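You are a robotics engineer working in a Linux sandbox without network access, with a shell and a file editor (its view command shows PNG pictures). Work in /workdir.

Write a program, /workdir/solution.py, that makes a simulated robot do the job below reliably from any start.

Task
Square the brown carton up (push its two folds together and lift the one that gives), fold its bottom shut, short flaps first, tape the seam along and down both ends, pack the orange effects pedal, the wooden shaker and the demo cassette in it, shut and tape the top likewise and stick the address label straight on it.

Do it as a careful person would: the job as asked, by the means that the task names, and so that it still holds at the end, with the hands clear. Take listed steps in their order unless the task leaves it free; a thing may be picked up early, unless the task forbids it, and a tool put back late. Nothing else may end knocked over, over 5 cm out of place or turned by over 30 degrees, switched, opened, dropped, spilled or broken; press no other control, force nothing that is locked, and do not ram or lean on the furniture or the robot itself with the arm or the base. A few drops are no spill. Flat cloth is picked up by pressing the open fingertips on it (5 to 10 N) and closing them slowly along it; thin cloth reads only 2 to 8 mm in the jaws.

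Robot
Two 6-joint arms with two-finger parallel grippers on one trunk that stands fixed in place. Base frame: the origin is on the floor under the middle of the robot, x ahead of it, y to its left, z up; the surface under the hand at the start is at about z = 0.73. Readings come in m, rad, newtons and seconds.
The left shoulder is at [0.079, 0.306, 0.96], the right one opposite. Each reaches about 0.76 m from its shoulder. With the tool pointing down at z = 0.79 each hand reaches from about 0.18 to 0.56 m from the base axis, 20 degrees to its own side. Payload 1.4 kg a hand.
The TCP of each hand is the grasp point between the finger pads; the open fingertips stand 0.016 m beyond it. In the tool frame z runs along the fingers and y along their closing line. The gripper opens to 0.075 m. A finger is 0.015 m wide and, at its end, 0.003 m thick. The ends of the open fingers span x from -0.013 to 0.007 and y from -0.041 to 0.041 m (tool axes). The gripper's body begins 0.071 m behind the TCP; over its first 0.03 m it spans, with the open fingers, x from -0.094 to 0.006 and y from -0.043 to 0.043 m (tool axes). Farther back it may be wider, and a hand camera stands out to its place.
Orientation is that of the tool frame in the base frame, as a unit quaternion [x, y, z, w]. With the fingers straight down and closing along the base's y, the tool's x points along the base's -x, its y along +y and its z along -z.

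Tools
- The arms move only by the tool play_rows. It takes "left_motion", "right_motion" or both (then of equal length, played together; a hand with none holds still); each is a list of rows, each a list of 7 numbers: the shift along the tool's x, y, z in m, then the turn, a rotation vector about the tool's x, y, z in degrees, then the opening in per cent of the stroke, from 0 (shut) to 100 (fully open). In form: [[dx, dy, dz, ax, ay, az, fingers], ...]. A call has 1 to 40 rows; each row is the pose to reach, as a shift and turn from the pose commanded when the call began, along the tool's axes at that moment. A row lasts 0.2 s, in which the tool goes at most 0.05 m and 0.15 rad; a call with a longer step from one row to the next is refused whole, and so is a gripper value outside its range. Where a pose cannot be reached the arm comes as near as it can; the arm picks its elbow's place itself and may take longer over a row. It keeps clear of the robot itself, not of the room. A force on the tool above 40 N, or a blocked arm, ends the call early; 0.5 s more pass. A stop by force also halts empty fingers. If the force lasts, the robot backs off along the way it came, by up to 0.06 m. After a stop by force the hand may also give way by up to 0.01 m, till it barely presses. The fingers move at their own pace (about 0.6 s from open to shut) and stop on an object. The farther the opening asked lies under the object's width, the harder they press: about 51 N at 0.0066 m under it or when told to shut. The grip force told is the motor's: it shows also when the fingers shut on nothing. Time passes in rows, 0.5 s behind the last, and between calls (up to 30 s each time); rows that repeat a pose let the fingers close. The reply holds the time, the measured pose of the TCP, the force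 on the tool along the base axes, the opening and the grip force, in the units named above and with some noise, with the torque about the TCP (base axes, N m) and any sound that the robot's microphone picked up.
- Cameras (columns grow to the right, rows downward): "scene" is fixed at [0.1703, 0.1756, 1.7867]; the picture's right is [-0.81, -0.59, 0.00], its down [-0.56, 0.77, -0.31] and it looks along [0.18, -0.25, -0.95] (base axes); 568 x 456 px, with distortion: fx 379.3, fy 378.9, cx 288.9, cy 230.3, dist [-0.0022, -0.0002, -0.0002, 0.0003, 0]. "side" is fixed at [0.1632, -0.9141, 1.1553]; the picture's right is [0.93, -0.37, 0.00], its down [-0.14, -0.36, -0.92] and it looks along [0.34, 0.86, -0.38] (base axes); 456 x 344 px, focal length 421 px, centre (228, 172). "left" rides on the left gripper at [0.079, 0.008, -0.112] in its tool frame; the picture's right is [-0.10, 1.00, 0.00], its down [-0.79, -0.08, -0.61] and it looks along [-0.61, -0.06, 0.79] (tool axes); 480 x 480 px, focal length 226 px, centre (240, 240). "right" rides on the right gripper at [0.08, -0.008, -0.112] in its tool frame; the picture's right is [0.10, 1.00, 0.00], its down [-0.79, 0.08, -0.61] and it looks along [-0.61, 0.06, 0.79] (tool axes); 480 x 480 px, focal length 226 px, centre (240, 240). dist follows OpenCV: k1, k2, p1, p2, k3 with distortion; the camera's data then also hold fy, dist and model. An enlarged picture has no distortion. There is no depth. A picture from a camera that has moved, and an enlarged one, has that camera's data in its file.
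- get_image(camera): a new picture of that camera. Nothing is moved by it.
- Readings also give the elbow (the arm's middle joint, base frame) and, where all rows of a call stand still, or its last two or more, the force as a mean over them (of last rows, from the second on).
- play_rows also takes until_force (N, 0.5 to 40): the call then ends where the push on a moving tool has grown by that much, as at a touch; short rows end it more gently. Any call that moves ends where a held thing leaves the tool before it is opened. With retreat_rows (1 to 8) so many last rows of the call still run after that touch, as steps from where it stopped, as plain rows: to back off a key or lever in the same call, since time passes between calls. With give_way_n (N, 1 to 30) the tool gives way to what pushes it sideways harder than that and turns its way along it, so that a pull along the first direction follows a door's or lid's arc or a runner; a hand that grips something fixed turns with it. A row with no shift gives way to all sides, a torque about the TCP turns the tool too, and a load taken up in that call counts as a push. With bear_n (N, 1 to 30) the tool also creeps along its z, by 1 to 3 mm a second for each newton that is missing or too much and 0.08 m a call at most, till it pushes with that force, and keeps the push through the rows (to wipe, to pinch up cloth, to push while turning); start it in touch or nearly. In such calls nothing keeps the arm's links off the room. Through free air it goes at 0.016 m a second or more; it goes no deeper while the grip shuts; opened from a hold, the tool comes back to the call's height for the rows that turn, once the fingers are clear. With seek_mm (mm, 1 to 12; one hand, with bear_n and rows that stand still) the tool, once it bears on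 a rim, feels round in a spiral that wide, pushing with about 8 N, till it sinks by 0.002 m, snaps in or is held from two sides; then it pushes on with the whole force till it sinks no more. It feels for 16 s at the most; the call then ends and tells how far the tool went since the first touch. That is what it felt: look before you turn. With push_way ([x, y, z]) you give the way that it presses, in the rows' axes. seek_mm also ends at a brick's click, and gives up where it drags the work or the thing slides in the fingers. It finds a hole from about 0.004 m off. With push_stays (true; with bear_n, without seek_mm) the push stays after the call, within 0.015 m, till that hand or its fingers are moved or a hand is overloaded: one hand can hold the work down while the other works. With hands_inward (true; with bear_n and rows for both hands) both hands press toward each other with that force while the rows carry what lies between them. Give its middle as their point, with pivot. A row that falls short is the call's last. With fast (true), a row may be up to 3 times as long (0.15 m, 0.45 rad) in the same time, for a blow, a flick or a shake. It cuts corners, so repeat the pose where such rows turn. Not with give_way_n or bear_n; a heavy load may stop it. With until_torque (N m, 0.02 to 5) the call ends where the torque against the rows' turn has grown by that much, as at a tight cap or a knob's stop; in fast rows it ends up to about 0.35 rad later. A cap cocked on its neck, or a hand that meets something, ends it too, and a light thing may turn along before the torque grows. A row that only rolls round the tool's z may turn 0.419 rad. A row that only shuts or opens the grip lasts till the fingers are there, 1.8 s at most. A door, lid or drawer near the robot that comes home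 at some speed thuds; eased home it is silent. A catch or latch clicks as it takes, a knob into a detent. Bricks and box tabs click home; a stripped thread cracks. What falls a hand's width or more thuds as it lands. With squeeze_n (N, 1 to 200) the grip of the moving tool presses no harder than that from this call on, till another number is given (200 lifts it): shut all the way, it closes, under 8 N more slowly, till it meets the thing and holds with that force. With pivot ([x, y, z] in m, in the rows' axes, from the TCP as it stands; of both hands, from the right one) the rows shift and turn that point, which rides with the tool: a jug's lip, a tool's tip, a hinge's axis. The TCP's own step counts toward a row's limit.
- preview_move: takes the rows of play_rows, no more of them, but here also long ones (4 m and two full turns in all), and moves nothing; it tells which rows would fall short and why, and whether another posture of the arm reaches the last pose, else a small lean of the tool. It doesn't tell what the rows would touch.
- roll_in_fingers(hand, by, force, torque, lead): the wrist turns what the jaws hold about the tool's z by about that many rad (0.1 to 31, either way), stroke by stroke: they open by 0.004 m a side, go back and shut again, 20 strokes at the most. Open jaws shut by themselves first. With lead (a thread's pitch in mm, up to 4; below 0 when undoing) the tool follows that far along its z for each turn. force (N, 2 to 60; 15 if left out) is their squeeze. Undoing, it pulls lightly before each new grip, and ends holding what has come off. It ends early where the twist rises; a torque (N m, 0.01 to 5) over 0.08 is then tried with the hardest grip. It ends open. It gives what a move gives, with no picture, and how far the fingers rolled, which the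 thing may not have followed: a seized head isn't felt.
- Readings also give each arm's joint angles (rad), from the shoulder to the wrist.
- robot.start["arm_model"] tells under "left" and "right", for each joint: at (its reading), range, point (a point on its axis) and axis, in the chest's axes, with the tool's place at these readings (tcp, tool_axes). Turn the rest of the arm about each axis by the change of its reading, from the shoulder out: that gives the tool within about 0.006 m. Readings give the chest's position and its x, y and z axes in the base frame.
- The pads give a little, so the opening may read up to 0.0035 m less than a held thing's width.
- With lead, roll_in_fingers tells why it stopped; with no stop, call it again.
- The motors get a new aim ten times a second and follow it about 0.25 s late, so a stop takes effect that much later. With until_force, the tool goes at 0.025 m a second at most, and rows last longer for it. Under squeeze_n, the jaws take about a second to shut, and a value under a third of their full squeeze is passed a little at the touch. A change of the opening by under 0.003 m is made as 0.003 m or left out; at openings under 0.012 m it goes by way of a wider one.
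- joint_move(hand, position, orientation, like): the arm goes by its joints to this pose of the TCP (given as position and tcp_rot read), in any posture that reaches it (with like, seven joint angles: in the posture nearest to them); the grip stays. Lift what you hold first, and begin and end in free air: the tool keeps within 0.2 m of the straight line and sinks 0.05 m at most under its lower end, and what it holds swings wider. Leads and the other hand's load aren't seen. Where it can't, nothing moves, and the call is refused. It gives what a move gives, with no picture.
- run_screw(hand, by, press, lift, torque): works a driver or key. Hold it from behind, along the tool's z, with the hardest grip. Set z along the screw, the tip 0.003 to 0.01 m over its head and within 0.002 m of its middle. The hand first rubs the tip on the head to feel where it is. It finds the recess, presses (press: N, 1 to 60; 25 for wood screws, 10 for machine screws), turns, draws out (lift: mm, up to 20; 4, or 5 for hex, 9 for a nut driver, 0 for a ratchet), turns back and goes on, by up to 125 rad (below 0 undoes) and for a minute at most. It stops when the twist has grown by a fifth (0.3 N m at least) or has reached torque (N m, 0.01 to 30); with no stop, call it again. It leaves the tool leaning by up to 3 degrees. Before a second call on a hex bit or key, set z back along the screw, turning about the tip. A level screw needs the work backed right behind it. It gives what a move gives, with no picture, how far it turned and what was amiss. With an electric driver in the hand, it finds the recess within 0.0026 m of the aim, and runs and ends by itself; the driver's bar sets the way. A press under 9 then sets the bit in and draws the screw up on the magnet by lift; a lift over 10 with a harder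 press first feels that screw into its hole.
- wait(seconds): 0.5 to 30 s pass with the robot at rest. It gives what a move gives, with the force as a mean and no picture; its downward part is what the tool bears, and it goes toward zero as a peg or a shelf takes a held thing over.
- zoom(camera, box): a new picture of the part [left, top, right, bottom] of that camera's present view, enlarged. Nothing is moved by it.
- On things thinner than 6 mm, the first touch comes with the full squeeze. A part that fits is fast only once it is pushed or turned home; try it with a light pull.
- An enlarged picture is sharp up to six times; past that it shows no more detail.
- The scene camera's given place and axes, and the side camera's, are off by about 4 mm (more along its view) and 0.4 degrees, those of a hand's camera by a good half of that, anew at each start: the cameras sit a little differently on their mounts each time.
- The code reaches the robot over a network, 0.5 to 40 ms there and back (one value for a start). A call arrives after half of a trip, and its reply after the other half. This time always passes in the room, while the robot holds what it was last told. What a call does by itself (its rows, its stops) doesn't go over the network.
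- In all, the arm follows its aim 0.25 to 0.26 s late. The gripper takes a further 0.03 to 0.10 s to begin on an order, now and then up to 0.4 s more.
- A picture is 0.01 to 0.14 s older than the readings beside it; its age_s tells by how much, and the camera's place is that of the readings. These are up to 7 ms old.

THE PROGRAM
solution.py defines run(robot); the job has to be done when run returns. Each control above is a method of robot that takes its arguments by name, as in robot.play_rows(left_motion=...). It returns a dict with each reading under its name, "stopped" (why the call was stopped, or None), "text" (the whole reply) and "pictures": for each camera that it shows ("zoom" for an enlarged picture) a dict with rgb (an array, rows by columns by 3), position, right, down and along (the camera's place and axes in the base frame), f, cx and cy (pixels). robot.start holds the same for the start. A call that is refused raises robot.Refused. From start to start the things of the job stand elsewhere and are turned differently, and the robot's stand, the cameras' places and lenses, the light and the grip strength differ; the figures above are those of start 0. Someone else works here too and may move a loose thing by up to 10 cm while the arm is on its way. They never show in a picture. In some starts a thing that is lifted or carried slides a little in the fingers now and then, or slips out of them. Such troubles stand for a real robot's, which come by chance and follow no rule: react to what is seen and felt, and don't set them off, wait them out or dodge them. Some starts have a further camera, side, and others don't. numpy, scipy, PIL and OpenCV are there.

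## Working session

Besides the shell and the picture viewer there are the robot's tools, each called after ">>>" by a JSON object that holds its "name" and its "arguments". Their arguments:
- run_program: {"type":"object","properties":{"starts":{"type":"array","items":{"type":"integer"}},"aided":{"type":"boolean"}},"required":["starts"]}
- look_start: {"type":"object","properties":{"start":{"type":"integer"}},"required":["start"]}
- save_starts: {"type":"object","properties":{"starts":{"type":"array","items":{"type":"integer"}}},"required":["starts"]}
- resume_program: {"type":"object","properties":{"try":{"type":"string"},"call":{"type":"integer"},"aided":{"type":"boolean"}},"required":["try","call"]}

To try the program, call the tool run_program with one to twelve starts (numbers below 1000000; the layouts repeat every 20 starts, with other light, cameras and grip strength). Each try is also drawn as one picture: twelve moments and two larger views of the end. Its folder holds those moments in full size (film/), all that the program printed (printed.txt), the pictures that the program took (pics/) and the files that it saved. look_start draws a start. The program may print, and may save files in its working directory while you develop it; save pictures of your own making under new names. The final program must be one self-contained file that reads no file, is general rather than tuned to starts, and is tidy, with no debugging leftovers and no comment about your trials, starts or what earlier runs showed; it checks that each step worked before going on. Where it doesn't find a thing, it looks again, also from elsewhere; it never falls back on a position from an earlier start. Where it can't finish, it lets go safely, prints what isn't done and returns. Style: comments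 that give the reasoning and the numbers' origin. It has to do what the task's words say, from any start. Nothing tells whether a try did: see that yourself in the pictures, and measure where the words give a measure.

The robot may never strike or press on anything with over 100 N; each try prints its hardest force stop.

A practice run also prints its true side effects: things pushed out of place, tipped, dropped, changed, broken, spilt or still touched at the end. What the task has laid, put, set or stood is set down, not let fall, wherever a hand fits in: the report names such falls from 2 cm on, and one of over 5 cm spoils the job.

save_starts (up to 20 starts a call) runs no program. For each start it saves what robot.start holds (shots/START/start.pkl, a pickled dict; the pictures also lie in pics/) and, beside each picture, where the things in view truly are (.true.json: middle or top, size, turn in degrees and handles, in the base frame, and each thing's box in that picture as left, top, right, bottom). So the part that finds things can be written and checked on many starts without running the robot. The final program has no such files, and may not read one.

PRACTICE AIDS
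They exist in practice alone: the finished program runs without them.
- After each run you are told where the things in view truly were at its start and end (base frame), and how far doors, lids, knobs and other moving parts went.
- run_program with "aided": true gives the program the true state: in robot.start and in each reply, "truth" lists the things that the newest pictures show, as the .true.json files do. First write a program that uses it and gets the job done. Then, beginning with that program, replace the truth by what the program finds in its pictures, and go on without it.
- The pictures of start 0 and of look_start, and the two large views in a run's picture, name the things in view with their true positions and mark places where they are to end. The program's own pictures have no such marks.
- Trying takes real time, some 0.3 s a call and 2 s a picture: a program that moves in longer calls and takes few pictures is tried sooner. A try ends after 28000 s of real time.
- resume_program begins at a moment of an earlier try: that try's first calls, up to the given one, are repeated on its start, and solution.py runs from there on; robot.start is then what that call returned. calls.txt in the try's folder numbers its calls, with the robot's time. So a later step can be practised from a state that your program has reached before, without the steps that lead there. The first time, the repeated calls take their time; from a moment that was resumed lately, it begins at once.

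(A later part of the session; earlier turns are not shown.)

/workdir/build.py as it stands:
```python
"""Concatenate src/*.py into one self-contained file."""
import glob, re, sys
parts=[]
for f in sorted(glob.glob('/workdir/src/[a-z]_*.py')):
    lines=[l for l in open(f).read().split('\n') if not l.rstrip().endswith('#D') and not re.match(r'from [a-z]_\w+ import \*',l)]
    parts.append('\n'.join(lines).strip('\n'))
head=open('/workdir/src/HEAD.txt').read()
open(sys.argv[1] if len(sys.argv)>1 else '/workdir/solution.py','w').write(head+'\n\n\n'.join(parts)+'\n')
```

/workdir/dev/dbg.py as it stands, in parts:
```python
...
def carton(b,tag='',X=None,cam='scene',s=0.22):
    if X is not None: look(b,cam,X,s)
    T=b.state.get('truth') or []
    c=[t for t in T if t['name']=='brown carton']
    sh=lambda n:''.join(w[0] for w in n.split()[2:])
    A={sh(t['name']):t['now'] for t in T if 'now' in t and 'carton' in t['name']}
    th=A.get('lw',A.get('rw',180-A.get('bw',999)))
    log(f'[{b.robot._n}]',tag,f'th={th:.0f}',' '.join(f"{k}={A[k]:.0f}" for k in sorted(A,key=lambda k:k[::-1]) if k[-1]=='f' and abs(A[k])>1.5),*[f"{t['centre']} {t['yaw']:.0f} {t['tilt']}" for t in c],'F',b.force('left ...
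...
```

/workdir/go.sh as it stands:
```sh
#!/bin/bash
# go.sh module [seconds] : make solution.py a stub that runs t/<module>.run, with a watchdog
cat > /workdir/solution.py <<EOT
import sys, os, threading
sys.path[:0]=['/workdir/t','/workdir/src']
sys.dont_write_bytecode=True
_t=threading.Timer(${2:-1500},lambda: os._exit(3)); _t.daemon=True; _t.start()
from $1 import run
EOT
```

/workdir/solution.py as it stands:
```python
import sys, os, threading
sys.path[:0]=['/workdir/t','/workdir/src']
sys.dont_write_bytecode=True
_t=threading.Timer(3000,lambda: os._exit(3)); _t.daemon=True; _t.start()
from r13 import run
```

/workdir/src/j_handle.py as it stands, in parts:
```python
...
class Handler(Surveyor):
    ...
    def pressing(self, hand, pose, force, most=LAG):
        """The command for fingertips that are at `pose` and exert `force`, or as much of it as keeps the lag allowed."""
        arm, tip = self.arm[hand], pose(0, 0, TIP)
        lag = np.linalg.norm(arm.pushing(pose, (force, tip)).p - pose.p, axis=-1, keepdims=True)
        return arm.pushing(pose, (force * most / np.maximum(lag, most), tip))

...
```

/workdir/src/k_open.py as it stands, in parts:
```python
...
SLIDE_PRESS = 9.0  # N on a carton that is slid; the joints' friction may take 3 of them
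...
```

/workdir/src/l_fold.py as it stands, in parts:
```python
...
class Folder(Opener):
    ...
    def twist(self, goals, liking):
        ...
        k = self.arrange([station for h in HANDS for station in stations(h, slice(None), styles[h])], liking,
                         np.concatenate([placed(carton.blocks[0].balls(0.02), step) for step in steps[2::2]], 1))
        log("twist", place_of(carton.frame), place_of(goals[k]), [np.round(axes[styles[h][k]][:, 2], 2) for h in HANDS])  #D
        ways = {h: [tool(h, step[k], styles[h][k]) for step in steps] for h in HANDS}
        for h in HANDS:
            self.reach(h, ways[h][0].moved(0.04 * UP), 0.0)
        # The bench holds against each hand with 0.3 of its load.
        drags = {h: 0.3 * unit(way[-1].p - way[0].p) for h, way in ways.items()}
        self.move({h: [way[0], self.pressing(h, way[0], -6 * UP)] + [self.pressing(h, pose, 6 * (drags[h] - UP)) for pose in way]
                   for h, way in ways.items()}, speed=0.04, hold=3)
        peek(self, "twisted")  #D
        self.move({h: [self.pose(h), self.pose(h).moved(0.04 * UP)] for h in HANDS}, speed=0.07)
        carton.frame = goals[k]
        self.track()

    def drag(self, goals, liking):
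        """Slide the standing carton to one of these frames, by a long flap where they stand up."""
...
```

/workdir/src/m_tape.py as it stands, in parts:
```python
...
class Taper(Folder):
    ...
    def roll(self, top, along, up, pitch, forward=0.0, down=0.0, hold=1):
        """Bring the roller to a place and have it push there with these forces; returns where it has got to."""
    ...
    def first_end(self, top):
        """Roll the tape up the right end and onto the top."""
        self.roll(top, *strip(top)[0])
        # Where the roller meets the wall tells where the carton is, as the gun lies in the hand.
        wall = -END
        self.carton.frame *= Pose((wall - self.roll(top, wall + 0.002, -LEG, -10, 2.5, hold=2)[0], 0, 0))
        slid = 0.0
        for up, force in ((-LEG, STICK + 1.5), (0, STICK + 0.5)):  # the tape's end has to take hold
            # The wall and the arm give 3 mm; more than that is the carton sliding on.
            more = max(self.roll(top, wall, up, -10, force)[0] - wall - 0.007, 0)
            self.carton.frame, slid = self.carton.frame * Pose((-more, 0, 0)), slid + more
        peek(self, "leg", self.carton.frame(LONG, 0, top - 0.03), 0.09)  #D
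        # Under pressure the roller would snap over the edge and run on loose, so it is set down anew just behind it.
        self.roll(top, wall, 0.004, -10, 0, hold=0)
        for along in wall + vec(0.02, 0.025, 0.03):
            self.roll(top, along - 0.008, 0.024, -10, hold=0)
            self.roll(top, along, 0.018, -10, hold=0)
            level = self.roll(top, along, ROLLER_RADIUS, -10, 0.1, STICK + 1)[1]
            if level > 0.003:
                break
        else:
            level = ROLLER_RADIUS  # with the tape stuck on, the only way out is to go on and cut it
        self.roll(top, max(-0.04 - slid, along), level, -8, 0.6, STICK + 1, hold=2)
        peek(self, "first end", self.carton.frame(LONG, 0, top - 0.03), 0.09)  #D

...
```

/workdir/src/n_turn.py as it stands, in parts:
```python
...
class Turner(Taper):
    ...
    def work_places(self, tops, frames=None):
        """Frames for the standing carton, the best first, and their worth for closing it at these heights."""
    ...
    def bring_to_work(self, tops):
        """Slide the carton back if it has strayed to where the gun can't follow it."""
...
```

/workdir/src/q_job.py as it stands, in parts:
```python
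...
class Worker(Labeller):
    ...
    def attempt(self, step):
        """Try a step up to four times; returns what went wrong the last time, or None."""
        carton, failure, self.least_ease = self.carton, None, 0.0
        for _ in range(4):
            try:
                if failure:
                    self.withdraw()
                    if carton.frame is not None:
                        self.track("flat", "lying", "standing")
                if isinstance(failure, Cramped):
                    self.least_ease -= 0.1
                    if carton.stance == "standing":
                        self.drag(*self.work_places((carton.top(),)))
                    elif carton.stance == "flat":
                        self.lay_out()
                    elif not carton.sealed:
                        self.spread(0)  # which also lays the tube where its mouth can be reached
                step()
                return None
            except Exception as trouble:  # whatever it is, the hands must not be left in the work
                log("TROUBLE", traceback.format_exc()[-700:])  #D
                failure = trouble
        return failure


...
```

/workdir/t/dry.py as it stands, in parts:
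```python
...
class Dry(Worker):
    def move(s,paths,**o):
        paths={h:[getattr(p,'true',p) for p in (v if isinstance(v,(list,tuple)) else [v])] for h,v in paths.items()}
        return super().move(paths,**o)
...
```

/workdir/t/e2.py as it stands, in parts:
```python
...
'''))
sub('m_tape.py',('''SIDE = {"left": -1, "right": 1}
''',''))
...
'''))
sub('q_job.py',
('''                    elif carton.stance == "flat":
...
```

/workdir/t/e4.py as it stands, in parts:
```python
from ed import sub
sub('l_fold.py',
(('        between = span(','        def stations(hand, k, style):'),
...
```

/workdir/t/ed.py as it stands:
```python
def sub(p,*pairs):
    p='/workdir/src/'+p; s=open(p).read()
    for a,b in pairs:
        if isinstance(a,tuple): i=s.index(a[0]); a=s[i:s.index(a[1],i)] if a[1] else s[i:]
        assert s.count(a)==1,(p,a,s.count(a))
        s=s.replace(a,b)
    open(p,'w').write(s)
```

```bash
cd /workdir/t; python3 - <<'EOF'
from ed import sub
sub('l_fold.py',('''        self.move({h: [way[0], self.pressing(h, way[0], -6 * UP)] + [self.pressing(h, pose, 6 * (drags[h] - UP)) for pose in way]
                   for h, way in ways.items()}, speed=0.04, hold=3)
''','''        self.move({h: [way[0], self.pressing(h, way[0], -SLIDE_PRESS * UP)]
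                   + [self.pressing(h, pose, SLIDE_PRESS * (drags[h] - UP)) for pose in way] for h, way in ways.items()}, speed=0.04, hold=3)
'''))
sub('q_job.py',('''                        self.drag(*self.work_places((carton.top(),)))
''','''                        self.drag(*self.work_places((carton.top(),)))
                        self.bring_to_work((carton.top(),))
'''))
EOF
cd ..; awk '/MARK close2/{f=1} f' runs/108_start70/log.txt | cut -c1-190 | grep -v "^  File\|^    " | head -48
```

```text
MARK close2 call 524 t=917 real 113 MB 230
arrange 0 0.83 1.47 [1.0, 1.0, 1.0, 1.0, 0.93, 1.0, 0.83]
confirm tape gun 0.98 [-2.8  2.1 -0.3]
[534 t=934] taken tape gun right 0.0218 [ 0.26  0.   -0.97]
holder 1.0 [ 0.57  0.   -0.82]
flaps hold it up 15.0 [90. 74. 49. 49.]
[541 t=952] peek held [-0.0342 -0.0023  0.1051] [-2.3  3.4 15.6] th=89 bbf=90 fbf=90 lbf=90 btf=90 ftf=90 ltf=95 rtf=90 [0.488, -0.148, 0.782] -59 90
[542 t=955] roll [-140.  -55.  -10.    0.    0.] [-140.   -1.  -51.] [-0.  1.  1.]
[543 t=957] roll [-118.  -62.  -10.    2.    0.] [-121.    2.  -60.] [3. 0. 1.]
[544 t=959] roll [-120.  -62.  -10.    8.    0.] [-115.    0.  -60.] [ 8. -0.  2.]
[545 t=962] roll [-120.    0.  -10.    6.    0.] [-49. -12.   9.] [-0.  0.  1.]
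[546 t=962] peek leg th=89 bbf=90 fbf=90 lbf=90 btf=90 ftf=90 ltf=95 rtf=90 [0.488, -0.148, 0.782] -59 90
[547 t=964] roll [-120.    4.  -10.    0.    0.] [-120.    3.    7.] [ 2.  1. -0.]
[548 t=965] roll [-108.   24.  -10.    0.    0.] [-109.   -1.   21.] [-0. -0. -0.]
[549 t=966] roll [-100.   18.  -10.    0.    0.] [-101.    2.   19.] [-1.  1.  1.]
[550 t=968] roll [-100.   12.  -10.    0.    7.] [-98.  -7.   5.] [0. 1. 5.]
[551 t=969] roll [-100.    5.   -8.    1.    7.] [-94.  -4.   5.] [1. 0. 7.]
[552 t=969] peek first end th=89 bbf=90 fbf=90 lbf=90 btf=90 ftf=90 ltf=95 rtf=90 [0.488, -0.148, 0.782] -59 90
[556 t=984] roll [20.  5. 15.  1.  7.] [22.  1.  6.] [ 1. -0.  7.]
[557 t=987] roll [50.  6. 35.  1.  7.] [ 60. -25. -30.] [ 0.  0. -0.]
[558 t=991] roll [ 70. -30.  55.   1.   7.] [ 98.   4. -63.] [ 0. -0.  0.]
[559 t=993]   !! ["right hand out of reach, approached as far as the arm can: row 7 (row 7: the arm would meet the robot's body; short by 0.004 m and 0.0 rad)"]
[559 t=993] roll [ 85. -63.  62.   1.   7.] [111.   8. -92.] [ 3.  1. -0.]
[560 t=993] peek top th=89 fbf=90 lbf=90 btf=90 ftf=90 ltf=95 [0.488, -0.148, 0.782] -59 90
anchor [0.58] [  0.06 -45.    65.     0.  ]
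[564 t=1000] peek anchor [-0.111   0.0414  0.0378] [-0.5  0.   0.8] th=89 bbf=90 fbf=90 lbf=90 rbf=90 btf=90 ftf=90 ltf=95 [0.488, -0.148, 0.782] -59 90
[565 t=1001]   !! ["right hand out of reach, approached as far as the arm can: row 1 (row 1: the arm would meet the robot's body; short by 0.007 m and 0.017 rad)"]
[565 t=1001] roll [117. -92.  62.   1.   4.] [112.   9. -93.] [1. 0. 1.]
[566 t=1001]   !! ["right hand out of reach, approached as far as the arm can: row 1 (row 1: the arm would meet the robot's body; short by 0.003 m and 0.0 rad)"]
[566 t=1001] roll [123. -92.  62.   1.   4.] [113.   9. -93.] [ 3. -0.  0.]
[567 t=1002] roll [129. -92.  62.   1.   4.] [113.   9. -93.] [ 5.  1. -1.]
[568 t=1003] roll [135. -92.  62.   1.   4.] [111.   8. -92.] [ 7.  3. -1.]
[569 t=1004]   !! ["right hand out of reach, approached as far as the arm can: row 1 (row 1: the arm would meet the robot's body; short by 0.007 m and 0.017 rad)"]
[569 t=1004] roll [ 114. -117.   62.   -2.    0.] [110.   7. -92.] [ 6.  1. -1.]
[570 t=1005]   !! ["right hand out of reach, approached as far as the arm can: row 1 (row 1: the arm would meet the robot's body; short by 0.007 m and 0.035 rad)"]
[570 t=1005] roll [ 110. -142.   62.   -6.    1.] [111.   7. -92.] [ 6.  3. -1.]
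[571 t=1006] roll [ 110. -142.   56.   -6.    1.] [118.   8. -94.] [-0.  0. -1.]
[572 t=1007]   !! ["right hand out of reach, approached as far as the arm can: row 2 (row 2: the arm would meet the robot's body; short by 0.005 m and 0.017 rad)"]
[572 t=1007] roll [ 110. -166.   50.   -6.    1.] [115.   9. -95.] [-2. -0.  3.]
[573 t=1007] peek second end [-0.1121  0.0416  0.0373] [0.  0.5 0.4] th=89 bbf=90 fbf=90 lbf=90 rbf=90 btf=90 ftf=90 ltf=95 [0.488, -0.148, 0.782] -59 90
[574 t=1010] roll [115. -95.  42.  -3.   0.] [132.   8. -50.] [-1. -1. -1.]
[575 t=1012] roll [115. -95.  33.  -3.   0.] [134.  11. -53.] [ 0. -1.  0.]
[576 t=1015] roll [150. -95.  45.   0.   0.] [206.  18. -29.] [-0. -0. -0.]
[577 t=1015] peek cut th=89 bbf=90 fbf=90 lbf=90 rbf=90 btf=90 ftf=90 ltf=95 [0.488, -0.148, 0.782] -59 90
resync right 0.098 0.37
[588 t=1037] track 0.99 [  0.422  -0.187 -58.56 ] 89 [90. 90. 90. 90.] | true th=89 bbf=90 rbf=90 btf=90 ftf=90 rtf=90 [0.488, -0.148, 0.782] -59 90 err [-0.  0.  1.] 0.4
tape [[7.7, 7.7, 7.5, 7.9, 8.0, 8.0, 7.8, 7.9, 8.0, 8.2, 7.9, 2.3, -0.1, -0.1, -0.1, -0.1, 8.1], [-1.2, -1.4, -1.2, -1.5, -1.5, -1.3, -1.6, -1.4, -1.4, -1.7, -1.5, -0.4, 0.1, -0.1, -0.0, 0.1
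tape [[-0.0, -0.1, 1.4], [0.1, 0.1, -0.0]]
```

```bash
cd /workdir; grep -h "roll \[-120.    0.  -10." runs/10[5-8]_*/log.txt | sed 's/.*6\. *0\.\] *//; s/\] .*//' | tr -d '[' | awk '{printf "(%s,%s) ",$1,$3}'; cd t; python3 - <<'EOF'
from ed import sub
sub('m_tape.py',('''            # The wall and the arm give 3 mm; more than that is the carton sliding on.
            more = max(self.roll(top, wall, up, -10, force)[0] - wall - 0.007, 0)
''','''            # The wall and the arm give 3 mm; more than that is the carton sliding on, unless the roller is over the edge.
            along, up = self.roll(top, wall, up, -10, force)
            more = max(along - wall - 0.007, 0) * (up < 0.003)
'''))
EOF
cd ..; ./go.sh r7 6000; python3 build.py /tmp/b.py && python3 -c "import ast;ast.parse(open('/tmp/b.py').read())"
```

```text
(-114.,-5.) (-115.,-6.) (-113.,-3.) (-114.,-6.) (-115.,-4.) (-116.,-5.) (-114.,-1.) (-115.,-4.) (-115.,-2.) (-115.,-6.) (-114.,-4.) (-114.,-5.) (-116.,-5.) (-117.,-6.) (-116.,-6.) (-116.,-7.) (-113.,-2.) (-115.,-5.) (-115.,-4.) (-115.,-6.) (-115.,-6.) (-114.,-9.) (-114.,-6.) (-114.,-6.) (-114.,-6.) (-107.,5.) (-114.,-5.) (-116.,-4.) (-114.,-7.) (-114.,-3.) (-115.,-4.) (-115.,-6.) (-116.,-5.) (-116.,-7.) (-115.,-3.) (-115.,-6.) (-80.,10.) (-117.,-7.) (-116.,-7.) (-114.,-7.) (-114.,-4.) (-114.,-6.) (-115.,-4.) (-89.,10.) (-116.,-3.) (-116.,-6.) (-117.,-3.) (-117.,-5.) (-115.,-6.) (-115.,-6.) (-115.,-6.) (-114.,-6.) (-114.,-7.) (-113.,-6.) (-113.,-5.) (-115.,-9.) (-113.,-2.) (-114.,-6.) (-114.,-0.) (-49.,9.) (-116.,-5.) 
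```

>>> {"name": "run_program", "arguments": {"starts": [56,65,59,40,63,46,47,72,55,57,58,76], "aided": true}}

```text
start 56: the program ran to its end; ended at 1208 s after 595 calls; force stops 0; side effects: none; picture: runs/112_start56/film.png
truly, at the start (base frame, m): brown carton middle [0.292, -0.272, 0.732], turned -58.0 degrees; orange effects pedal middle [0.363, 0.024, 0.749], turned 142.0 degrees; brown carton inside top [0.254, -0.296, 0.808], turned -58.0 degrees; wooden shaker middle [0.2, 0.025, 0.748], turned 0.0 degrees; demo cassette middle [0.511, -0.192, 0.765], turned -98.0 degrees; address label middle [0.468, -0.037, 0.805], turned -97.0 degrees; woofer middle [0.265, 0.315, 0.759], turned -90.0 degrees; brown carton left bottom flap middle [0.204, -0.291, 0.738], turned to 0.0 degrees (shut 90.0, open 0.0); brown carton left wall middle [0.276, -0.247, 0.738], turned to 2.0 degrees (shut 90.0, open 0.0); brass thumb nut middle [0.3, 0.413, 0.737], turned -90.0 degrees; brown carton front bottom flap middle [0.216, -0.319, 0.732], turned to 0.0 degrees (shut 90.0, open 0.0); brass thumb nut middle [0.245, 0.413, 0.737], turned -90.0 degrees; plywood frame middle [0.44, 0.335, 0.742], turned 0.0 degrees; brown carton left top flap middle [0.349, -0.202, 0.738], turned to 0.0 degrees (shut 90.0, open 0.0); brown carton front top flap middle [0.368, -0.226, 0.732], turned to 0.0 degrees (shut 90.0, open 0.0); brown carton back wall middle [0.371, -0.4, 0.741], turned to 178.0 degrees (shut 90.0, open 0.0)
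truly, at the end (base frame, m): brown carton middle [0.468, -0.217, 0.782], turned -61.0 degrees; orange effects pedal middle [0.415, -0.3, 0.757], turned 120.0 degrees; brown carton inside top [0.401, -0.254, 0.738], turned -61.0 degrees; wooden shaker middle [0.2, 0.025, 0.748], turned 0.0 degrees; demo cassette middle [0.217, -0.499, 0.765], turned 105.0 degrees; address label middle [0.468, -0.037, 0.805], turned -97.0 degrees; woofer middle [0.265, 0.315, 0.759], turned -90.0 degrees; plywood frame middle [0.44, 0.335, 0.742], turned 0.0 degrees; speaker back panel middle [0.42, 0.515, 0.788], turned -90.0 degrees; oak parts strip middle [0.275, 0.585, 0.736], turned -90.0 degrees; woofer ring middle [0.265, 0.195, 0.735], turned -90.0 degrees; grey baffle middle [0.44, 0.188, 0.741], turned 0.0 degrees; red tape gun middle [0.397, -0.574, 0.759], turned 29.0 degrees; brown carton back top flap middle [0.337, -0.297, 0.871], turned to -0.1 degrees (shut 90.0, open 0.0); leaflet middle [0.699, 0.515, 0.863], turned -90.0 degrees; plywood frame middle [0.44, 0.695, 0.742], turned 0.0 degrees
truly, parts that move: brown carton left bottom flap turns from 90 (shut) to 0 (open) degrees: 0 at the start, 0 to 168.6 on the way, 90.5 at the end; brown carton left wall turns from 90 (shut) to 0 (open) degrees: 2 at the start, 2 to 135 on the way, 87.5 at the end; brown carton front bottom flap turns from 90 (shut) to 0 (open) degrees: 0 at the start, -1.7 to 90.4 on the way, 90 at the end; brown carton left top flap turns from 90 (shut) to 0 (open) degrees: 0 at the start, 0 to 24.9 on the way, 6.7 at the end; brown carton front top flap turns from 90 (shut) to 0 (open) degrees: 0 at the start, -1.4 to 5.3 on the way, 0.3 at the end; brown carton back wall turns from 90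 (shut) to 0 (open) degrees: 178 at the start, 45 to 178 on the way, 92.5 at the end; brown carton back bottom flap turns from 90 (shut) to 0 (open) degrees: 0 at the start, -4.1 to 90.3 on the way, 90.1 at the end; brown carton right bottom flap turns from 90 (shut) to 0 (open) degrees: -0 at the start, -0 to 137.7 on the way, 89.8 at the end

start 65: the program ran to its end; ended at 1121 s after 653 calls; force stops 0; side effects: none; picture: runs/112_start65/film.png
truly, at the start (base frame, m): brown carton middle [0.475, -0.085, 0.732], turned -90.0 degrees; orange effects pedal middle [0.336, 0.144, 0.749], turned 178.0 degrees; brown carton inside top [0.43, -0.085, 0.808], turned -90.0 degrees; wooden shaker middle [0.465, 0.149, 0.748], turned -112.0 degrees; demo cassette middle [0.665, -0.16, 0.765], turned -88.0 degrees; address label middle [0.6, 0.155, 0.805], turned -90.0 degrees; brown carton left bottom flap middle [0.39, -0.055, 0.738], turned to 0.0 degrees (shut 90.0, open 0.0); brown carton front bottom flap middle [0.386, -0.085, 0.732], turned to 0.0 degrees (shut 90.0, open 0.0); brown carton back bottom flap middle [0.386, -0.235, 0.741], turned to 0.0 degrees (shut 90.0, open 0.0); brown carton left wall middle [0.475, -0.055, 0.738], turned to 2.0 degrees (shut 90.0, open 0.0); brown carton right bottom flap middle [0.39, -0.265, 0.734], turned to -0.0 degrees (shut 90.0, open 0.0); woofer ring middle [0.415, 0.345, 0.735], turned -90.0 degrees; brown carton back wall middle [0.475, -0.235, 0.741], turned to 178.0 degrees (shut 90.0, open 0.0); brown carton right wall middle [0.475, -0.265, 0.734], turned to 2.0 degrees (shut 90.0, open 0.0); label feeder middle [0.626, 0.155, 0.767], turned -90.0 degrees; brown carton left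 top flap middle [0.56, -0.055, 0.738], turned to 0.0 degrees (shut 90.0, open 0.0)
truly, at the end (base frame, m): brown carton middle [0.471, -0.169, 0.782], turned -52.0 degrees; orange effects pedal middle [0.425, -0.263, 0.757], turned 131.0 degrees; brown carton inside top [0.41, -0.217, 0.738], turned -52.0 degrees; wooden shaker middle [0.389, -0.209, 0.754], turned 129.0 degrees; demo cassette middle [0.413, -0.228, 0.768], turned -141.0 degrees; address label middle [0.388, -0.229, 0.835], turned -141.0 degrees; woofer ring middle [0.415, 0.345, 0.735], turned -90.0 degrees; woofer middle [0.415, 0.465, 0.759], turned -90.0 degrees; brown carton back top flap middle [0.382, -0.243, 0.833], turned to 90.0 degrees (shut 90.0, open 0.0); brown carton back wall middle [0.352, -0.267, 0.782], turned to 91.0 degrees (shut 90.0, open 0.0); brown carton right top flap middle [0.453, -0.272, 0.829], turned to 89.9 degrees (shut 90.0, open 0.0); grey baffle middle [0.59, 0.338, 0.741], turned 0.0 degrees; brown carton left top flap middle [0.369, -0.164, 0.826], turned to 94.9 degrees (shut 90.0, open 0.0); brown carton right wall middle [0.477, -0.302, 0.782], turned to 89.0 degrees (shut 90.0, open 0.0); brown carton back bottom flap middle [0.382, -0.243, 0.732], turned to 90.0 degrees (shut 90.0, open 0.0); brown carton front top flap middle [0.441, -0.193, 0.833], turned to 90.2 degrees (shut 90.0, open 0.0)
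truly, parts that move: brown carton left bottom flap turns from 90 (shut) to 0 (open) degrees: 0 at the start, 0 to 168.3 on the way, 89.7 at the end; brown carton front bottom flap turns from 90 (shut) to 0 (open) degrees: 0 at the start, -2.2 to 90.4 on the way, 90 at the end; brown carton back bottom flap turns from 90 (shut) to 0 (open) degrees: 0 at the start, -4.2 to 90.3 on the way, 90 at the end; brown carton left wall turns from 90 (shut) to 0 (open) degrees: 2 at the start, 2 to 135 on the way, 89 at the end; brown carton right bottom flap turns from 90 (shut) to 0 (open) degrees: -0 at the start, -0 to 135.1 on the way, 89.7 at the end; brown carton back wall turns from 90 (shut) to 0 (open) degrees: 178 at the start, 45 to 178 on the way, 91 at the end; brown carton right wall turns from 90 (shut) to 0 (open) degrees: 2 at the start, 2 to 135 on the way, 89 at the end; brown carton left top flap turns from 90 (shut) to 0 (open) degrees: 0 at the start, -0.1 to 168.6 on the way, 94.9 at the end

start 59: the program ran to its end; ended at 1277 s after 722 calls; force stops 0; side effects: none; picture: runs/112_start59/film.png
truly, at the start (base frame, m): brown carton middle [0.399, -0.097, 0.732], turned -94.0 degrees; orange effects pedal middle [0.338, 0.073, 0.749], turned -87.0 degrees; brown carton inside top [0.354, -0.094, 0.808], turned -94.0 degrees; wooden shaker middle [0.393, 0.157, 0.748], turned 61.0 degrees; demo cassette middle [0.596, -0.097, 0.765], turned -84.0 degrees; address label middle [0.523, 0.14, 0.805], turned -98.0 degrees; brown carton back bottom flap middle [0.299, -0.24, 0.741], turned to 0.0 degrees (shut 90.0, open 0.0); brown carton back wall middle [0.387, -0.246, 0.741], turned to 178.0 degrees (shut 90.0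, open 0.0); brown carton right bottom flap middle [0.3, -0.27, 0.734], turned to -0.0 degrees (shut 90.0, open 0.0); woofer middle [0.315, 0.465, 0.759], turned -90.0 degrees; brown carton right wall middle [0.385, -0.277, 0.734], turned to 2.0 degrees (shut 90.0, open 0.0); brown carton front bottom flap middle [0.31, -0.09, 0.732], turned to 0.0 degrees (shut 90.0, open 0.0); brown carton left bottom flap middle [0.316, -0.06, 0.738], turned to 0.0 degrees (shut 90.0, open 0.0); brown carton left wall middle [0.401, -0.067, 0.738], turned to 2.0 degrees (shut 90.0, open 0.0); brown carton back top flap middle [0.476, -0.253, 0.741], turned to 0.0 degrees (shut 90.0, open 0.0); woofer ring middle [0.315, 0.345, 0.735], turned -90.0 degrees
truly, at the end (base frame, m): brown carton middle [0.482, -0.163, 0.782], turned -55.0 degrees; orange effects pedal middle [0.431, -0.253, 0.757], turned -55.0 degrees; brown carton inside top [0.419, -0.206, 0.738], turned -55.0 degrees; wooden shaker middle [0.395, -0.195, 0.754], turned -55.0 degrees; demo cassette middle [0.424, -0.214, 0.768], turned 34.0 degrees; address label middle [0.394, -0.219, 0.835], turned -146.0 degrees; woofer ring middle [0.315, 0.345, 0.735], turned -90.0 degrees; grey baffle middle [0.49, 0.338, 0.741], turned 0.0 degrees; woofer middle [0.315, 0.465, 0.759], turned -90.0 degrees; brown carton back top flap middle [0.387, -0.229, 0.833], turned to 90.1 degrees (shut 90.0, open 0.0); brown carton back wall middle [0.356, -0.251, 0.782], turned to 90.5 degrees (shut 90.0, open 0.0); label feeder middle [0.549, 0.136, 0.767], turned -98.0 degrees; plywood frame middle [0.49, 0.485, 0.742], turned 0.0 degrees; brown carton right top flap middle [0.458, -0.263, 0.829], turned to 89.9 degrees (shut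 90.0, open 0.0); red tape gun middle [0.44, -0.454, 0.759], turned 3.0 degrees; brown carton right wall middle [0.479, -0.295, 0.782], turned to 89.5 degrees (shut 90.0, open 0.0)
truly, parts that move: brown carton back bottom flap turns from 90 (shut) to 0 (open) degrees: 0 at the start, -4.9 to 90.3 on the way, 90 at the end; brown carton back wall turns from 90 (shut) to 0 (open) degrees: 178 at the start, 45 to 178 on the way, 90.5 at the end; brown carton right bottom flap turns from 90 (shut) to 0 (open) degrees: -0 at the start, -0 to 139.5 on the way, 89.7 at the end; brown carton right wall turns from 90 (shut) to 0 (open) degrees: 2 at the start, 2 to 135 on the way, 89.5 at the end; brown carton front bottom flap turns from 90 (shut) to 0 (open) degrees: 0 at the start, -2.9 to 90.6 on the way, 90 at the end; brown carton left bottom flap turns from 90 (shut) to 0 (open) degrees: 0 at the start, 0 to 168.6 on the way, 89.7 at the end; brown carton left wall turns from 90 (shut) to 0 (open) degrees: 2 at the start, 2 to 135 on the way, 89.5 at the end; brown carton back top flap turns from 90 (shut) to 0 (open) degrees: 0 at the start, -2.8 to 90.5 on the way, 90.1 at the end

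start 40: the program ran to its end; ended at 637 s after 355 calls; force stops 2, the hardest at 40 N; side effects: none; picture: runs/112_start40/film.png
truly, at the start (base frame, m): brown carton middle [0.436, -0.219, 0.732], turned -69.0 degrees; orange effects pedal middle [0.396, -0.019, 0.749], turned 48.0 degrees; brown carton inside top [0.394, -0.234, 0.808], turned -69.0 degrees; wooden shaker middle [0.445, 0.092, 0.748], turned -69.0 degrees; demo cassette middle [0.648, -0.266, 0.765], turned -70.0 degrees; address label middle [0.6, 0.052, 0.805], turned -88.0 degrees; woofer middle [0.365, 0.365, 0.759], turned -90.0 degrees; brass thumb nut middle [0.345, 0.463, 0.737], turned -90.0 degrees; brass thumb nut middle [0.4, 0.463, 0.737], turned -90.0 degrees; brown carton front bottom flap middle [0.353, -0.25, 0.732], turned to 0.0 degrees (shut 90.0, open 0.0); brown carton left bottom flap middle [0.346, -0.22, 0.738], turned to 0.0 degrees (shut 90.0, open 0.0); woofer ring middle [0.365, 0.245, 0.735], turned -90.0 degrees; brown carton back bottom flap middle [0.405, -0.39, 0.741], turned to 0.0 degrees (shut 90.0, open 0.0); brown carton left wall middle [0.425, -0.19, 0.738], turned to 2.0 degrees (shut 90.0, open 0.0); brown carton right bottom flap middle [0.42, -0.417, 0.734], turned to -0.0 degrees (shut 90.0, open 0.0); brown carton back wall middle [0.489, -0.359, 0.741], turned to 178.0 degrees (shut 90.0, open 0.0)
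truly, at the end (base frame, m): brown carton middle [0.303, -0.253, 0.856], turned -66.0 degrees; orange effects pedal middle [0.396, -0.019, 0.749], turned 48.0 degrees; brown carton inside top [0.373, -0.221, 0.901], turned -66.0 degrees; wooden shaker middle [0.445, 0.092, 0.748], turned -69.0 degrees; demo cassette middle [0.648, -0.266, 0.765], turned -70.0 degrees; address label middle [0.6, 0.052, 0.805], turned -88.0 degrees; brown carton right bottom flap middle [0.405, -0.286, 0.904], turned to 88.7 degrees (shut 90.0, open 0.0); brown carton front bottom flap middle [0.33, -0.24, 0.931], turned to 50.9 degrees (shut 90.0, open 0.0); brown carton right wall middle [0.419, -0.321, 0.856], turned to 87.4 degrees (shut 90.0, open 0.0); brown carton back bottom flap middle [0.419, -0.207, 0.932], turned to 49.5 degrees (shut 90.0, open 0.0); brown carton left bottom flap middle [0.345, -0.162, 0.9], turned to 95.2 degrees (shut 90.0, open 0.0); brown carton right top flap middle [0.419, -0.321, 0.772], turned to -0.0 degrees (shut 90.0, open 0.0); woofer middle [0.365, 0.365, 0.759], turned -90.0 degrees; brown carton back wall middle [0.446, -0.195, 0.856], turned to 92.6 degrees (shut 90.0, open 0.0); brass thumb nut middle [0.345, 0.463, 0.737], turned -90.0 degrees; brown carton front top flap middle [0.304, -0.252, 0.768], turned to 1.4 degrees (shut 90.0, open 0.0)
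truly, parts that move: brown carton front bottom flap turns from 90 (shut) to 0 (open) degrees: 0 at the start, 0 to 90.5 on the way, 50.9 at the end; brown carton left bottom flap turns from 90 (shut) to 0 (open) degrees: 0 at the start, 0 to 169.1 on the way, 95.2 at the end; brown carton back bottom flap turns from 90 (shut) to 0 (open) degrees: 0 at the start, -5.8 to 90.3 on the way, 49.5 at the end; brown carton left wall turns from 90 (shut) to 0 (open) degrees: 2 at the start, 2 to 135 on the way, 87.4 at the end; brown carton right bottom flap turns from 90 (shut) to 0 (open) degrees: -0 at the start, -0.1 to 139.2 on the way, 88.7 at the end; brown carton back wall turns from 90 (shut) to 0 (open) degrees: 178 at the start, 45 to 178 on the way, 92.6 at the end; brown carton left top flap turns from 90 (shut) to 0 (open) degrees: 0 at the start, 0 to 0 on the way, 0 at the end; brown carton front top flap turns from 90 (shut) to 0 (open) degrees: 0 at the start, -0.8 to 4.2 on the way, 1.4 at the end

start 63: the program ran to its end; ended at 1166 s after 675 calls; force stops 0; side effects: none; picture: runs/112_start63/film.png
truly, at the start (base frame, m): brown carton middle [0.425, -0.185, 0.732], turned -90.0 degrees; orange effects pedal middle [0.465, 0.059, 0.749], turned 99.0 degrees; brown carton inside top [0.38, -0.185, 0.808], turned -90.0 degrees; wooden shaker middle [0.466, -0.027, 0.748], turned 109.0 degrees; demo cassette middle [0.61, -0.137, 0.765], turned -70.0 degrees; address label middle [0.582, 0.065, 0.805], turned -83.0 degrees; brown carton back bottom flap middle [0.336, -0.335, 0.741], turned to 0.0 degrees (shut 90.0, open 0.0); brown carton back wall middle [0.425, -0.335, 0.741], turned to 178.0 degrees (shut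 90.0, open 0.0); brown carton right bottom flap middle [0.34, -0.365, 0.734], turned to -0.0 degrees (shut 90.0, open 0.0); brown carton right wall middle [0.425, -0.365, 0.734], turned to 2.0 degrees (shut 90.0, open 0.0); woofer middle [0.365, 0.365, 0.759], turned -90.0 degrees; brown carton front bottom flap middle [0.336, -0.185, 0.732], turned to 0.0 degrees (shut 90.0, open 0.0); brass thumb nut middle [0.345, 0.463, 0.737], turned -90.0 degrees; brown carton left bottom flap middle [0.34, -0.155, 0.738], turned to 0.0 degrees (shut 90.0, open 0.0); brown carton back top flap middle [0.514, -0.335, 0.741], turned to 0.0 degrees (shut 90.0, open 0.0); brown carton left wall middle [0.425, -0.155, 0.738], turned to 2.0 degrees (shut 90.0, open 0.0)
truly, at the end (base frame, m): brown carton middle [0.506, -0.166, 0.782], turned -59.0 degrees; orange effects pedal middle [0.453, -0.249, 0.757], turned 125.0 degrees; brown carton inside top [0.44, -0.205, 0.738], turned -59.0 degrees; wooden shaker middle [0.42, -0.195, 0.754], turned 122.0 degrees; demo cassette middle [0.44, -0.218, 0.768], turned -148.0 degrees; address label middle [0.413, -0.214, 0.835], turned -149.0 degrees; woofer middle [0.365, 0.365, 0.759], turned -90.0 degrees; woofer ring middle [0.365, 0.245, 0.735], turned -90.0 degrees; brass thumb nut middle [0.345, 0.463, 0.737], turned -90.0 degrees; brass thumb nut middle [0.4, 0.463, 0.737], turned -90.0 degrees; plywood frame middle [0.54, 0.385, 0.742], turned 0.0 degrees; grey baffle middle [0.54, 0.238, 0.741], turned 0.0 degrees; brown carton back wall middle [0.375, -0.246, 0.782], turned to 90.9 degrees (shut 90.0, open 0.0); brown carton back top flap middle [0.408, -0.227, 0.833], turned to 90.1 degrees (shut 90.0, open 0.0); red tape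 gun middle [0.474, -0.514, 0.759], turned 13.0 degrees; brown carton right top flap middle [0.475, -0.265, 0.829], turned to 89.9 degrees (shut 90.0, open 0.0)
truly, parts that move: brown carton back bottom flap turns from 90 (shut) to 0 (open) degrees: 0 at the start, -4.9 to 90.3 on the way, 90 at the end; brown carton back wall turns from 90 (shut) to 0 (open) degrees: 178 at the start, 45 to 178 on the way, 90.9 at the end; brown carton right bottom flap turns from 90 (shut) to 0 (open) degrees: -0 at the start, -0 to 133.1 on the way, 89.7 at the end; brown carton right wall turns from 90 (shut) to 0 (open) degrees: 2 at the start, 2 to 135 on the way, 89.1 at the end; brown carton front bottom flap turns from 90 (shut) to 0 (open) degrees: 0 at the start, -0.1 to 90.3 on the way, 90 at the end; brown carton left bottom flap turns from 90 (shut) to 0 (open) degrees: 0 at the start, 0 to 170.7 on the way, 89.7 at the end; brown carton back top flap turns from 90 (shut) to 0 (open) degrees: 0 at the start, -3.4 to 90.4 on the way, 90.1 at the end; brown carton left wall turns from 90 (shut) to 0 (open) degrees: 2 at the start, 2 to 135 on the way, 89.1 at the end

start 46: the program ran to its end; ended at 1146 s after 664 calls; force stops 0; side effects: none; picture: runs/112_start46/film.png
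truly, at the start (base frame, m): brown carton middle [0.387, -0.152, 0.732], turned -118.0 degrees; orange effects pedal middle [0.282, 0.041, 0.749], turned -116.0 degrees; brown carton inside top [0.347, -0.131, 0.808], turned -118.0 degrees; wooden shaker middle [0.301, 0.171, 0.748], turned 129.0 degrees; demo cassette middle [0.56, -0.266, 0.765], turned -91.0 degrees; address label middle [0.473, 0.094, 0.805], turned -119.0 degrees; brown carton back wall middle [0.317, -0.284, 0.741], turned to 178.0 degrees (shut 90.0, open 0.0); brown carton back bottom flap middle [0.238, -0.243, 0.741], turned to 0.0 degrees (shut 90.0, open 0.0); brown carton right bottom flap middle [0.228, -0.271, 0.734], turned to -0.0 degrees (shut 90.0, open 0.0); brown carton back top flap middle [0.396, -0.326, 0.741], turned to 0.0 degrees (shut 90.0, open 0.0); brown carton left wall middle [0.401, -0.125, 0.738], turned to 2.0 degrees (shut 90.0, open 0.0); brown carton front bottom flap middle [0.308, -0.11, 0.732], turned to 0.0 degrees (shut 90.0, open 0.0); brown carton left bottom flap middle [0.325, -0.085, 0.738], turned to 0.0 degrees (shut 90.0, open 0.0); brown carton front top flap middle [0.465, -0.193, 0.732], turned to 0.0 degrees (shut 90.0, open 0.0); brown carton left top flap middle [0.476, -0.164, 0.738], turned to 0.0 degrees (shut 90.0, open 0.0); label feeder middle [0.496, 0.081, 0.767], turned -119.0 degrees
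truly, at the end (base frame, m): brown carton middle [0.527, -0.116, 0.782], turned -53.0 degrees; orange effects pedal middle [0.479, -0.209, 0.757], turned 131.0 degrees; brown carton inside top [0.466, -0.162, 0.738], turned -53.0 degrees; wooden shaker middle [0.445, -0.154, 0.754], turned 128.0 degrees; demo cassette middle [0.47, -0.175, 0.768], turned -142.0 degrees; address label middle [0.436, -0.177, 0.835], turned -143.0 degrees; woofer ring middle [0.315, 0.295, 0.735], turned -90.0 degrees; woofer middle [0.315, 0.415, 0.759], turned -90.0 degrees; grey baffle middle [0.49, 0.288, 0.741], turned 0.0 degrees; plywood frame middle [0.49, 0.435, 0.742], turned 0.0 degrees; label feeder middle [0.496, 0.081, 0.767], turned -119.0 degrees; brown carton back wall middle [0.406, -0.21, 0.782], turned to 91.1 degrees (shut 90.0, open 0.0); red tape gun middle [0.431, -0.482, 0.759], turned 19.0 degrees; brown carton back top flap middle [0.436, -0.187, 0.833], turned to 90.1 degrees (shut 90.0, open 0.0); brown carton right top flap middle [0.507, -0.218, 0.829], turned to 89.9 degrees (shut 90.0, open 0.0); speaker back panel middle [0.47, 0.615, 0.788], turned -90.0 degrees
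truly, parts that move: brown carton back wall turns from 90 (shut) to 0 (open) degrees: 178 at the start, 45 to 178 on the way, 91.1 at the end; brown carton back bottom flap turns from 90 (shut) to 0 (open) degrees: 0 at the start, -5.7 to 90.3 on the way, 90 at the end; brown carton right bottom flap turns from 90 (shut) to 0 (open) degrees: -0 at the start, -0 to 139.1 on the way, 89.7 at the end; brown carton back top flap turns from 90 (shut) to 0 (open) degrees: 0 at the start, -3.4 to 90.7 on the way, 90.1 at the end; brown carton left wall turns from 90 (shut) to 0 (open) degrees: 2 at the start, 2 to 135 on the way, 88.9 at the end; brown carton front bottom flap turns from 90 (shut) to 0 (open) degrees: 0 at the start, -1.7 to 90.4 on the way, 90 at the end; brown carton left bottom flap turns from 90 (shut) to 0 (open) degrees: 0 at the start, 0 to 168.5 on the way, 89.7 at the end; brown carton front top flap turns from 90 (shut) to 0 (open) degrees: 0 at the start, -0.6 to 90.3 on the way, 90.2 at the end

start 47: the program ran to its end; ended at 902 s after 498 calls; force stops 0; side effects: none; picture: runs/112_start47/film.png
truly, at the start (base frame, m): brown carton middle [0.393, -0.221, 0.732], turned -76.0 degrees; orange effects pedal middle [0.253, -0.033, 0.749], turned -16.0 degrees; brown carton inside top [0.35, -0.232, 0.808], turned -76.0 degrees; wooden shaker middle [0.369, 0.05, 0.748], turned 47.0 degrees; demo cassette middle [0.588, -0.193, 0.765], turned -73.0 degrees; address label middle [0.493, 0.063, 0.805], turned -69.0 degrees; brown carton left bottom flap middle [0.303, -0.213, 0.738], turned to 0.0 degrees (shut 90.0, open 0.0); brown carton front bottom flap middle [0.307, -0.243, 0.732], turned to 0.0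 degrees (shut 90.0, open 0.0); woofer ring middle [0.315, 0.245, 0.735], turned -90.0 degrees; brown carton back bottom flap middle [0.344, -0.388, 0.741], turned to 0.0 degrees (shut 90.0, open 0.0); label feeder middle [0.517, 0.073, 0.767], turned -69.0 degrees; brown carton left wall middle [0.385, -0.192, 0.738], turned to 2.0 degrees (shut 90.0, open 0.0); brown carton right bottom flap middle [0.355, -0.416, 0.734], turned to -0.0 degrees (shut 90.0, open 0.0); brown carton back wall middle [0.43, -0.366, 0.741], turned to 178.0 degrees (shut 90.0, open 0.0); brown carton right wall middle [0.438, -0.395, 0.734], turned to 2.0 degrees (shut 90.0, open 0.0); brown carton left top flap middle [0.468, -0.17, 0.738], turned to 0.0 degrees (shut 90.0, open 0.0)
truly, at the end (base frame, m): brown carton middle [0.351, -0.246, 0.856], turned -57.0 degrees; orange effects pedal middle [0.253, -0.033, 0.749], turned -16.0 degrees; brown carton inside top [0.415, -0.205, 0.901], turned -57.0 degrees; wooden shaker middle [0.369, 0.05, 0.748], turned 47.0 degrees; demo cassette middle [0.588, -0.193, 0.765], turned -73.0 degrees; address label middle [0.493, 0.063, 0.805], turned -69.0 degrees; brown carton front bottom flap middle [0.375, -0.231, 0.932], turned to 48.4 degrees (shut 90.0, open 0.0); brown carton right bottom flap middle [0.453, -0.263, 0.905], turned to 87.3 degrees (shut 90.0, open 0.0); brown carton left bottom flap middle [0.379, -0.147, 0.9], turned to 94.0 degrees (shut 90.0, open 0.0); woofer middle [0.315, 0.365, 0.759], turned -90.0 degrees; brown carton back bottom flap middle [0.455, -0.18, 0.93], turned to 52.8 degrees (shut 90.0, open 0.0); woofer ring middle [0.315, 0.245, 0.735], turned -90.0 degrees; plywood frame middle [0.49, 0.385,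 0.742], turned 0.0 degrees; brown carton right wall middle [0.473, -0.295, 0.856], turned to 89.8 degrees (shut 90.0, open 0.0); grey baffle middle [0.49, 0.238, 0.741], turned 0.0 degrees; brown carton left wall middle [0.358, -0.115, 0.856], turned to 89.8 degrees (shut 90.0, open 0.0)
truly, parts that move: brown carton left bottom flap turns from 90 (shut) to 0 (open) degrees: 0 at the start, 0 to 168.2 on the way, 94 at the end; brown carton front bottom flap turns from 90 (shut) to 0 (open) degrees: 0 at the start, 0 to 90.4 on the way, 48.4 at the end; brown carton back bottom flap turns from 90 (shut) to 0 (open) degrees: 0 at the start, -5.2 to 90.3 on the way, 52.8 at the end; brown carton left wall turns from 90 (shut) to 0 (open) degrees: 2 at the start, 2 to 135 on the way, 89.8 at the end; brown carton right bottom flap turns from 90 (shut) to 0 (open) degrees: -0 at the start, -0 to 136.6 on the way, 87.3 at the end; brown carton back wall turns from 90 (shut) to 0 (open) degrees: 178 at the start, 45 to 178 on the way, 90.2 at the end; brown carton right wall turns from 90 (shut) to 0 (open) degrees: 2 at the start, 2 to 135 on the way, 89.8 at the end; brown carton left top flap turns from 90 (shut) to 0 (open) degrees: 0 at the start, -1.5 to 0 on the way, -1.3 at the end

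start 72: the program ran to its end; ended at 936 s after 509 calls; force stops 0; side effects: none; picture: runs/112_start72/film.png
truly, at the start (base frame, m): brown carton middle [0.478, -0.008, 0.732], turned -123.0 degrees; orange effects pedal middle [0.617, -0.136, 0.749], turned 33.0 degrees; brown carton inside top [0.441, 0.016, 0.808], turned -123.0 degrees; wooden shaker middle [0.561, 0.253, 0.748], turned -28.0 degrees; demo cassette middle [0.53, -0.227, 0.765], turned -114.0 degrees; address label middle [0.646, 0.128, 0.805], turned -152.0 degrees; brown carton back bottom flap middle [0.322, -0.085, 0.741], turned to 0.0 degrees (shut 90.0, open 0.0); brown carton back wall middle [0.396, -0.133, 0.741], turned to 178.0 degrees (shut 90.0, open 0.0); brown carton left bottom flap middle [0.424, 0.064, 0.738], turned to 0.0 degrees (shut 90.0, open 0.0); brown carton back top flap middle [0.47, -0.182, 0.741], turned to 0.0 degrees (shut 90.0, open 0.0); brown carton front bottom flap middle [0.404, 0.041, 0.732], turned to 0.0 degrees (shut 90.0, open 0.0); brown carton left wall middle [0.495, 0.017, 0.738], turned to 2.0 degrees (shut 90.0, open 0.0); red tape gun middle [0.267, -0.332, 0.759], turned -45.0 degrees; brown carton front top flap middle [0.552, -0.057, 0.732], turned to 0.0 degrees (shut 90.0, open 0.0); brown carton left top flap middle [0.566, -0.029, 0.738], turned to 0.0 degrees (shut 90.0, open 0.0); label feeder middle [0.658, 0.105, 0.767], turned -152.0 degrees
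truly, at the end (base frame, m): brown carton middle [0.465, -0.118, 0.782], turned -61.0 degrees; orange effects pedal middle [0.405, -0.201, 0.757], turned 117.0 degrees; brown carton inside top [0.397, -0.155, 0.738], turned -61.0 degrees; wooden shaker middle [0.561, 0.253, 0.748], turned -28.0 degrees; demo cassette middle [0.456, -0.57, 0.765], turned -120.0 degrees; address label middle [0.646, 0.128, 0.805], turned -152.0 degrees; brown carton back top flap middle [0.33, -0.192, 0.871], turned to -0.7 degrees (shut 90.0, open 0.0); brown carton right top flap middle [0.449, -0.249, 0.867], turned to 0.0 degrees (shut 90.0, open 0.0); brown carton back wall middle [0.33, -0.192, 0.782], turned to 90.4 degrees (shut 90.0, open 0.0); brown carton left top flap middle [0.346, -0.062, 0.867], turned to 0.9 degrees (shut 90.0, open 0.0); brown carton right wall middle [0.448, -0.249, 0.782], turned to 89.6 degrees (shut 90.0, open 0.0); brown carton front top flap middle [0.464, -0.118, 0.871], turned to 0.8 degrees (shut 90.0, open 0.0); red tape gun middle [0.319, -0.416, 0.759], turned -75.0 degrees; brown carton back bottom flap middle [0.364, -0.174, 0.732], turned to 90.1 degrees (shut 90.0, open 0.0); brown carton right bottom flap middle [0.43, -0.215, 0.736], turned to 89.8 degrees (shut 90.0, open 0.0); brown carton left wall middle [0.346, -0.061, 0.782], turned to 89.6 degrees (shut 90.0, open 0.0)
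truly, parts that move: brown carton back bottom flap turns from 90 (shut) to 0 (open) degrees: 0 at the start, -3.7 to 90.3 on the way, 90.1 at the end; brown carton back wall turns from 90 (shut) to 0 (open) degrees: 178 at the start, 45 to 178 on the way, 90.4 at the end; brown carton left bottom flap turns from 90 (shut) to 0 (open) degrees: 0 at the start, 0 to 169.8 on the way, 91.3 at the end; brown carton back top flap turns from 90 (shut) to 0 (open) degrees: 0 at the start, -2.9 to 2.6 on the way, -0.7 at the end; brown carton front bottom flap turns from 90 (shut) to 0 (open) degrees: 0 at the start, -1.4 to 90.5 on the way, 90.2 at the end; brown carton left wall turns from 90 (shut) to 0 (open) degrees: 2 at the start, 2 to 135 on the way, 89.6 at the end; brown carton front top flap turns from 90 (shut) to 0 (open) degrees: 0 at the start, -0.5 to 4.7 on the way, 0.8 at the end; brown carton left top flap turns from 90 (shut) to 0 (open) degrees: 0 at the start, 0 to 4.4 on the way, 0.9 at the end

start 55: the program ran to its end; ended at 1222 s after 709 calls; force stops 0; side effects: none; picture: runs/112_start55/film.png
truly, at the start (base frame, m): brown carton middle [0.398, -0.054, 0.732], turned -85.0 degrees; orange effects pedal middle [0.462, 0.12, 0.749], turned -93.0 degrees; brown carton inside top [0.354, -0.058, 0.808], turned -85.0 degrees; wooden shaker middle [0.32, 0.118, 0.748], turned -128.0 degrees; demo cassette middle [0.649, -0.131, 0.765], turned -113.0 degrees; address label middle [0.577, 0.193, 0.805], turned -112.0 degrees; woofer middle [0.365, 0.465, 0.759], turned -90.0 degrees; brass thumb nut middle [0.345, 0.563, 0.737], turned -90.0 degrees; woofer ring middle [0.365, 0.345, 0.735], turned -90.0 degrees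; brass thumb nut middle [0.4, 0.563, 0.737], turned -90.0 degrees; red tape gun middle [0.439, -0.466, 0.759], turned 12.0 degrees; brown carton right bottom flap middle [0.329, -0.241, 0.734], turned to -0.0 degrees (shut 90.0, open 0.0); plywood frame middle [0.54, 0.485, 0.742], turned 0.0 degrees; brown carton back bottom flap middle [0.323, -0.212, 0.741], turned to 0.0 degrees (shut 90.0, open 0.0); oak parts strip middle [0.375, 0.735, 0.736], turned -90.0 degrees; brown carton right wall middle [0.414, -0.234, 0.734], turned to 2.0 degrees (shut 90.0, open 0.0)
truly, at the end (base frame, m): brown carton middle [0.479, -0.168, 0.782], turned -59.0 degrees; orange effects pedal middle [0.425, -0.256, 0.757], turned 123.0 degrees; brown carton inside top [0.414, -0.208, 0.738], turned -59.0 degrees; wooden shaker middle [0.397, -0.196, 0.754], turned 123.0 degrees; demo cassette middle [0.417, -0.22, 0.768], turned 31.0 degrees; address label middle [0.39, -0.221, 0.835], turned -149.0 degrees; woofer ring middle [0.365, 0.345, 0.735], turned -90.0 degrees; woofer middle [0.365, 0.465, 0.759], turned -90.0 degrees; grey baffle middle [0.54, 0.338, 0.741], turned 0.0 degrees; label feeder middle [0.601, 0.183, 0.767], turned -112.0 degrees; plywood frame middle [0.54, 0.485, 0.742], turned 0.0 degrees; brass thumb nut middle [0.4, 0.563, 0.737], turned -90.0 degrees; brass thumb nut middle [0.345, 0.563, 0.737], turned -90.0 degrees; brown carton back wall middle [0.35, -0.252, 0.782], turned to 91.9 degrees (shut 90.0, open 0.0); brown carton back top flap middle [0.383, -0.232, 0.833], turned to 90.1 degrees (shut 90.0, open 0.0); red tape gun middle [0.438, -0.461, 0.759], turned 11.0 degrees
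truly, parts that move: brown carton right bottom flap turns from 90 (shut) to 0 (open) degrees: -0 at the start, -0 to 138.7 on the way, 89.7 at the end; brown carton back bottom flap turns from 90 (shut) to 0 (open) degrees: 0 at the start, -4.6 to 90.3 on the way, 90 at the end; brown carton right wall turns from 90 (shut) to 0 (open) degrees: 2 at the start, 2 to 135 on the way, 88.1 at the end; brown carton back wall turns from 90 (shut) to 0 (open) degrees: 178 at the start, 45 to 178 on the way, 91.9 at the end; brown carton left wall turns from 90 (shut) to 0 (open) degrees: 2 at the start, 2 to 135 on the way, 88.1 at the end; brown carton left bottom flap turns from 90 (shut) to 0 (open) degrees: 0 at the start, 0 to 167.6 on the way, 89.7 at the end; brown carton front bottom flap turns from 90 (shut) to 0 (open) degrees: 0 at the start, -0.5 to 90.4 on the way, 90 at the end; brown carton left top flap turns from 90 (shut) to 0 (open) degrees: 0 at the start, 0 to 167.3 on the way, 95.4 at the end

start 57: the program ran to its end; ended at 1449 s after 816 calls; force stops 1, the hardest at 40 N; side effects: none; picture: runs/112_start57/film.png
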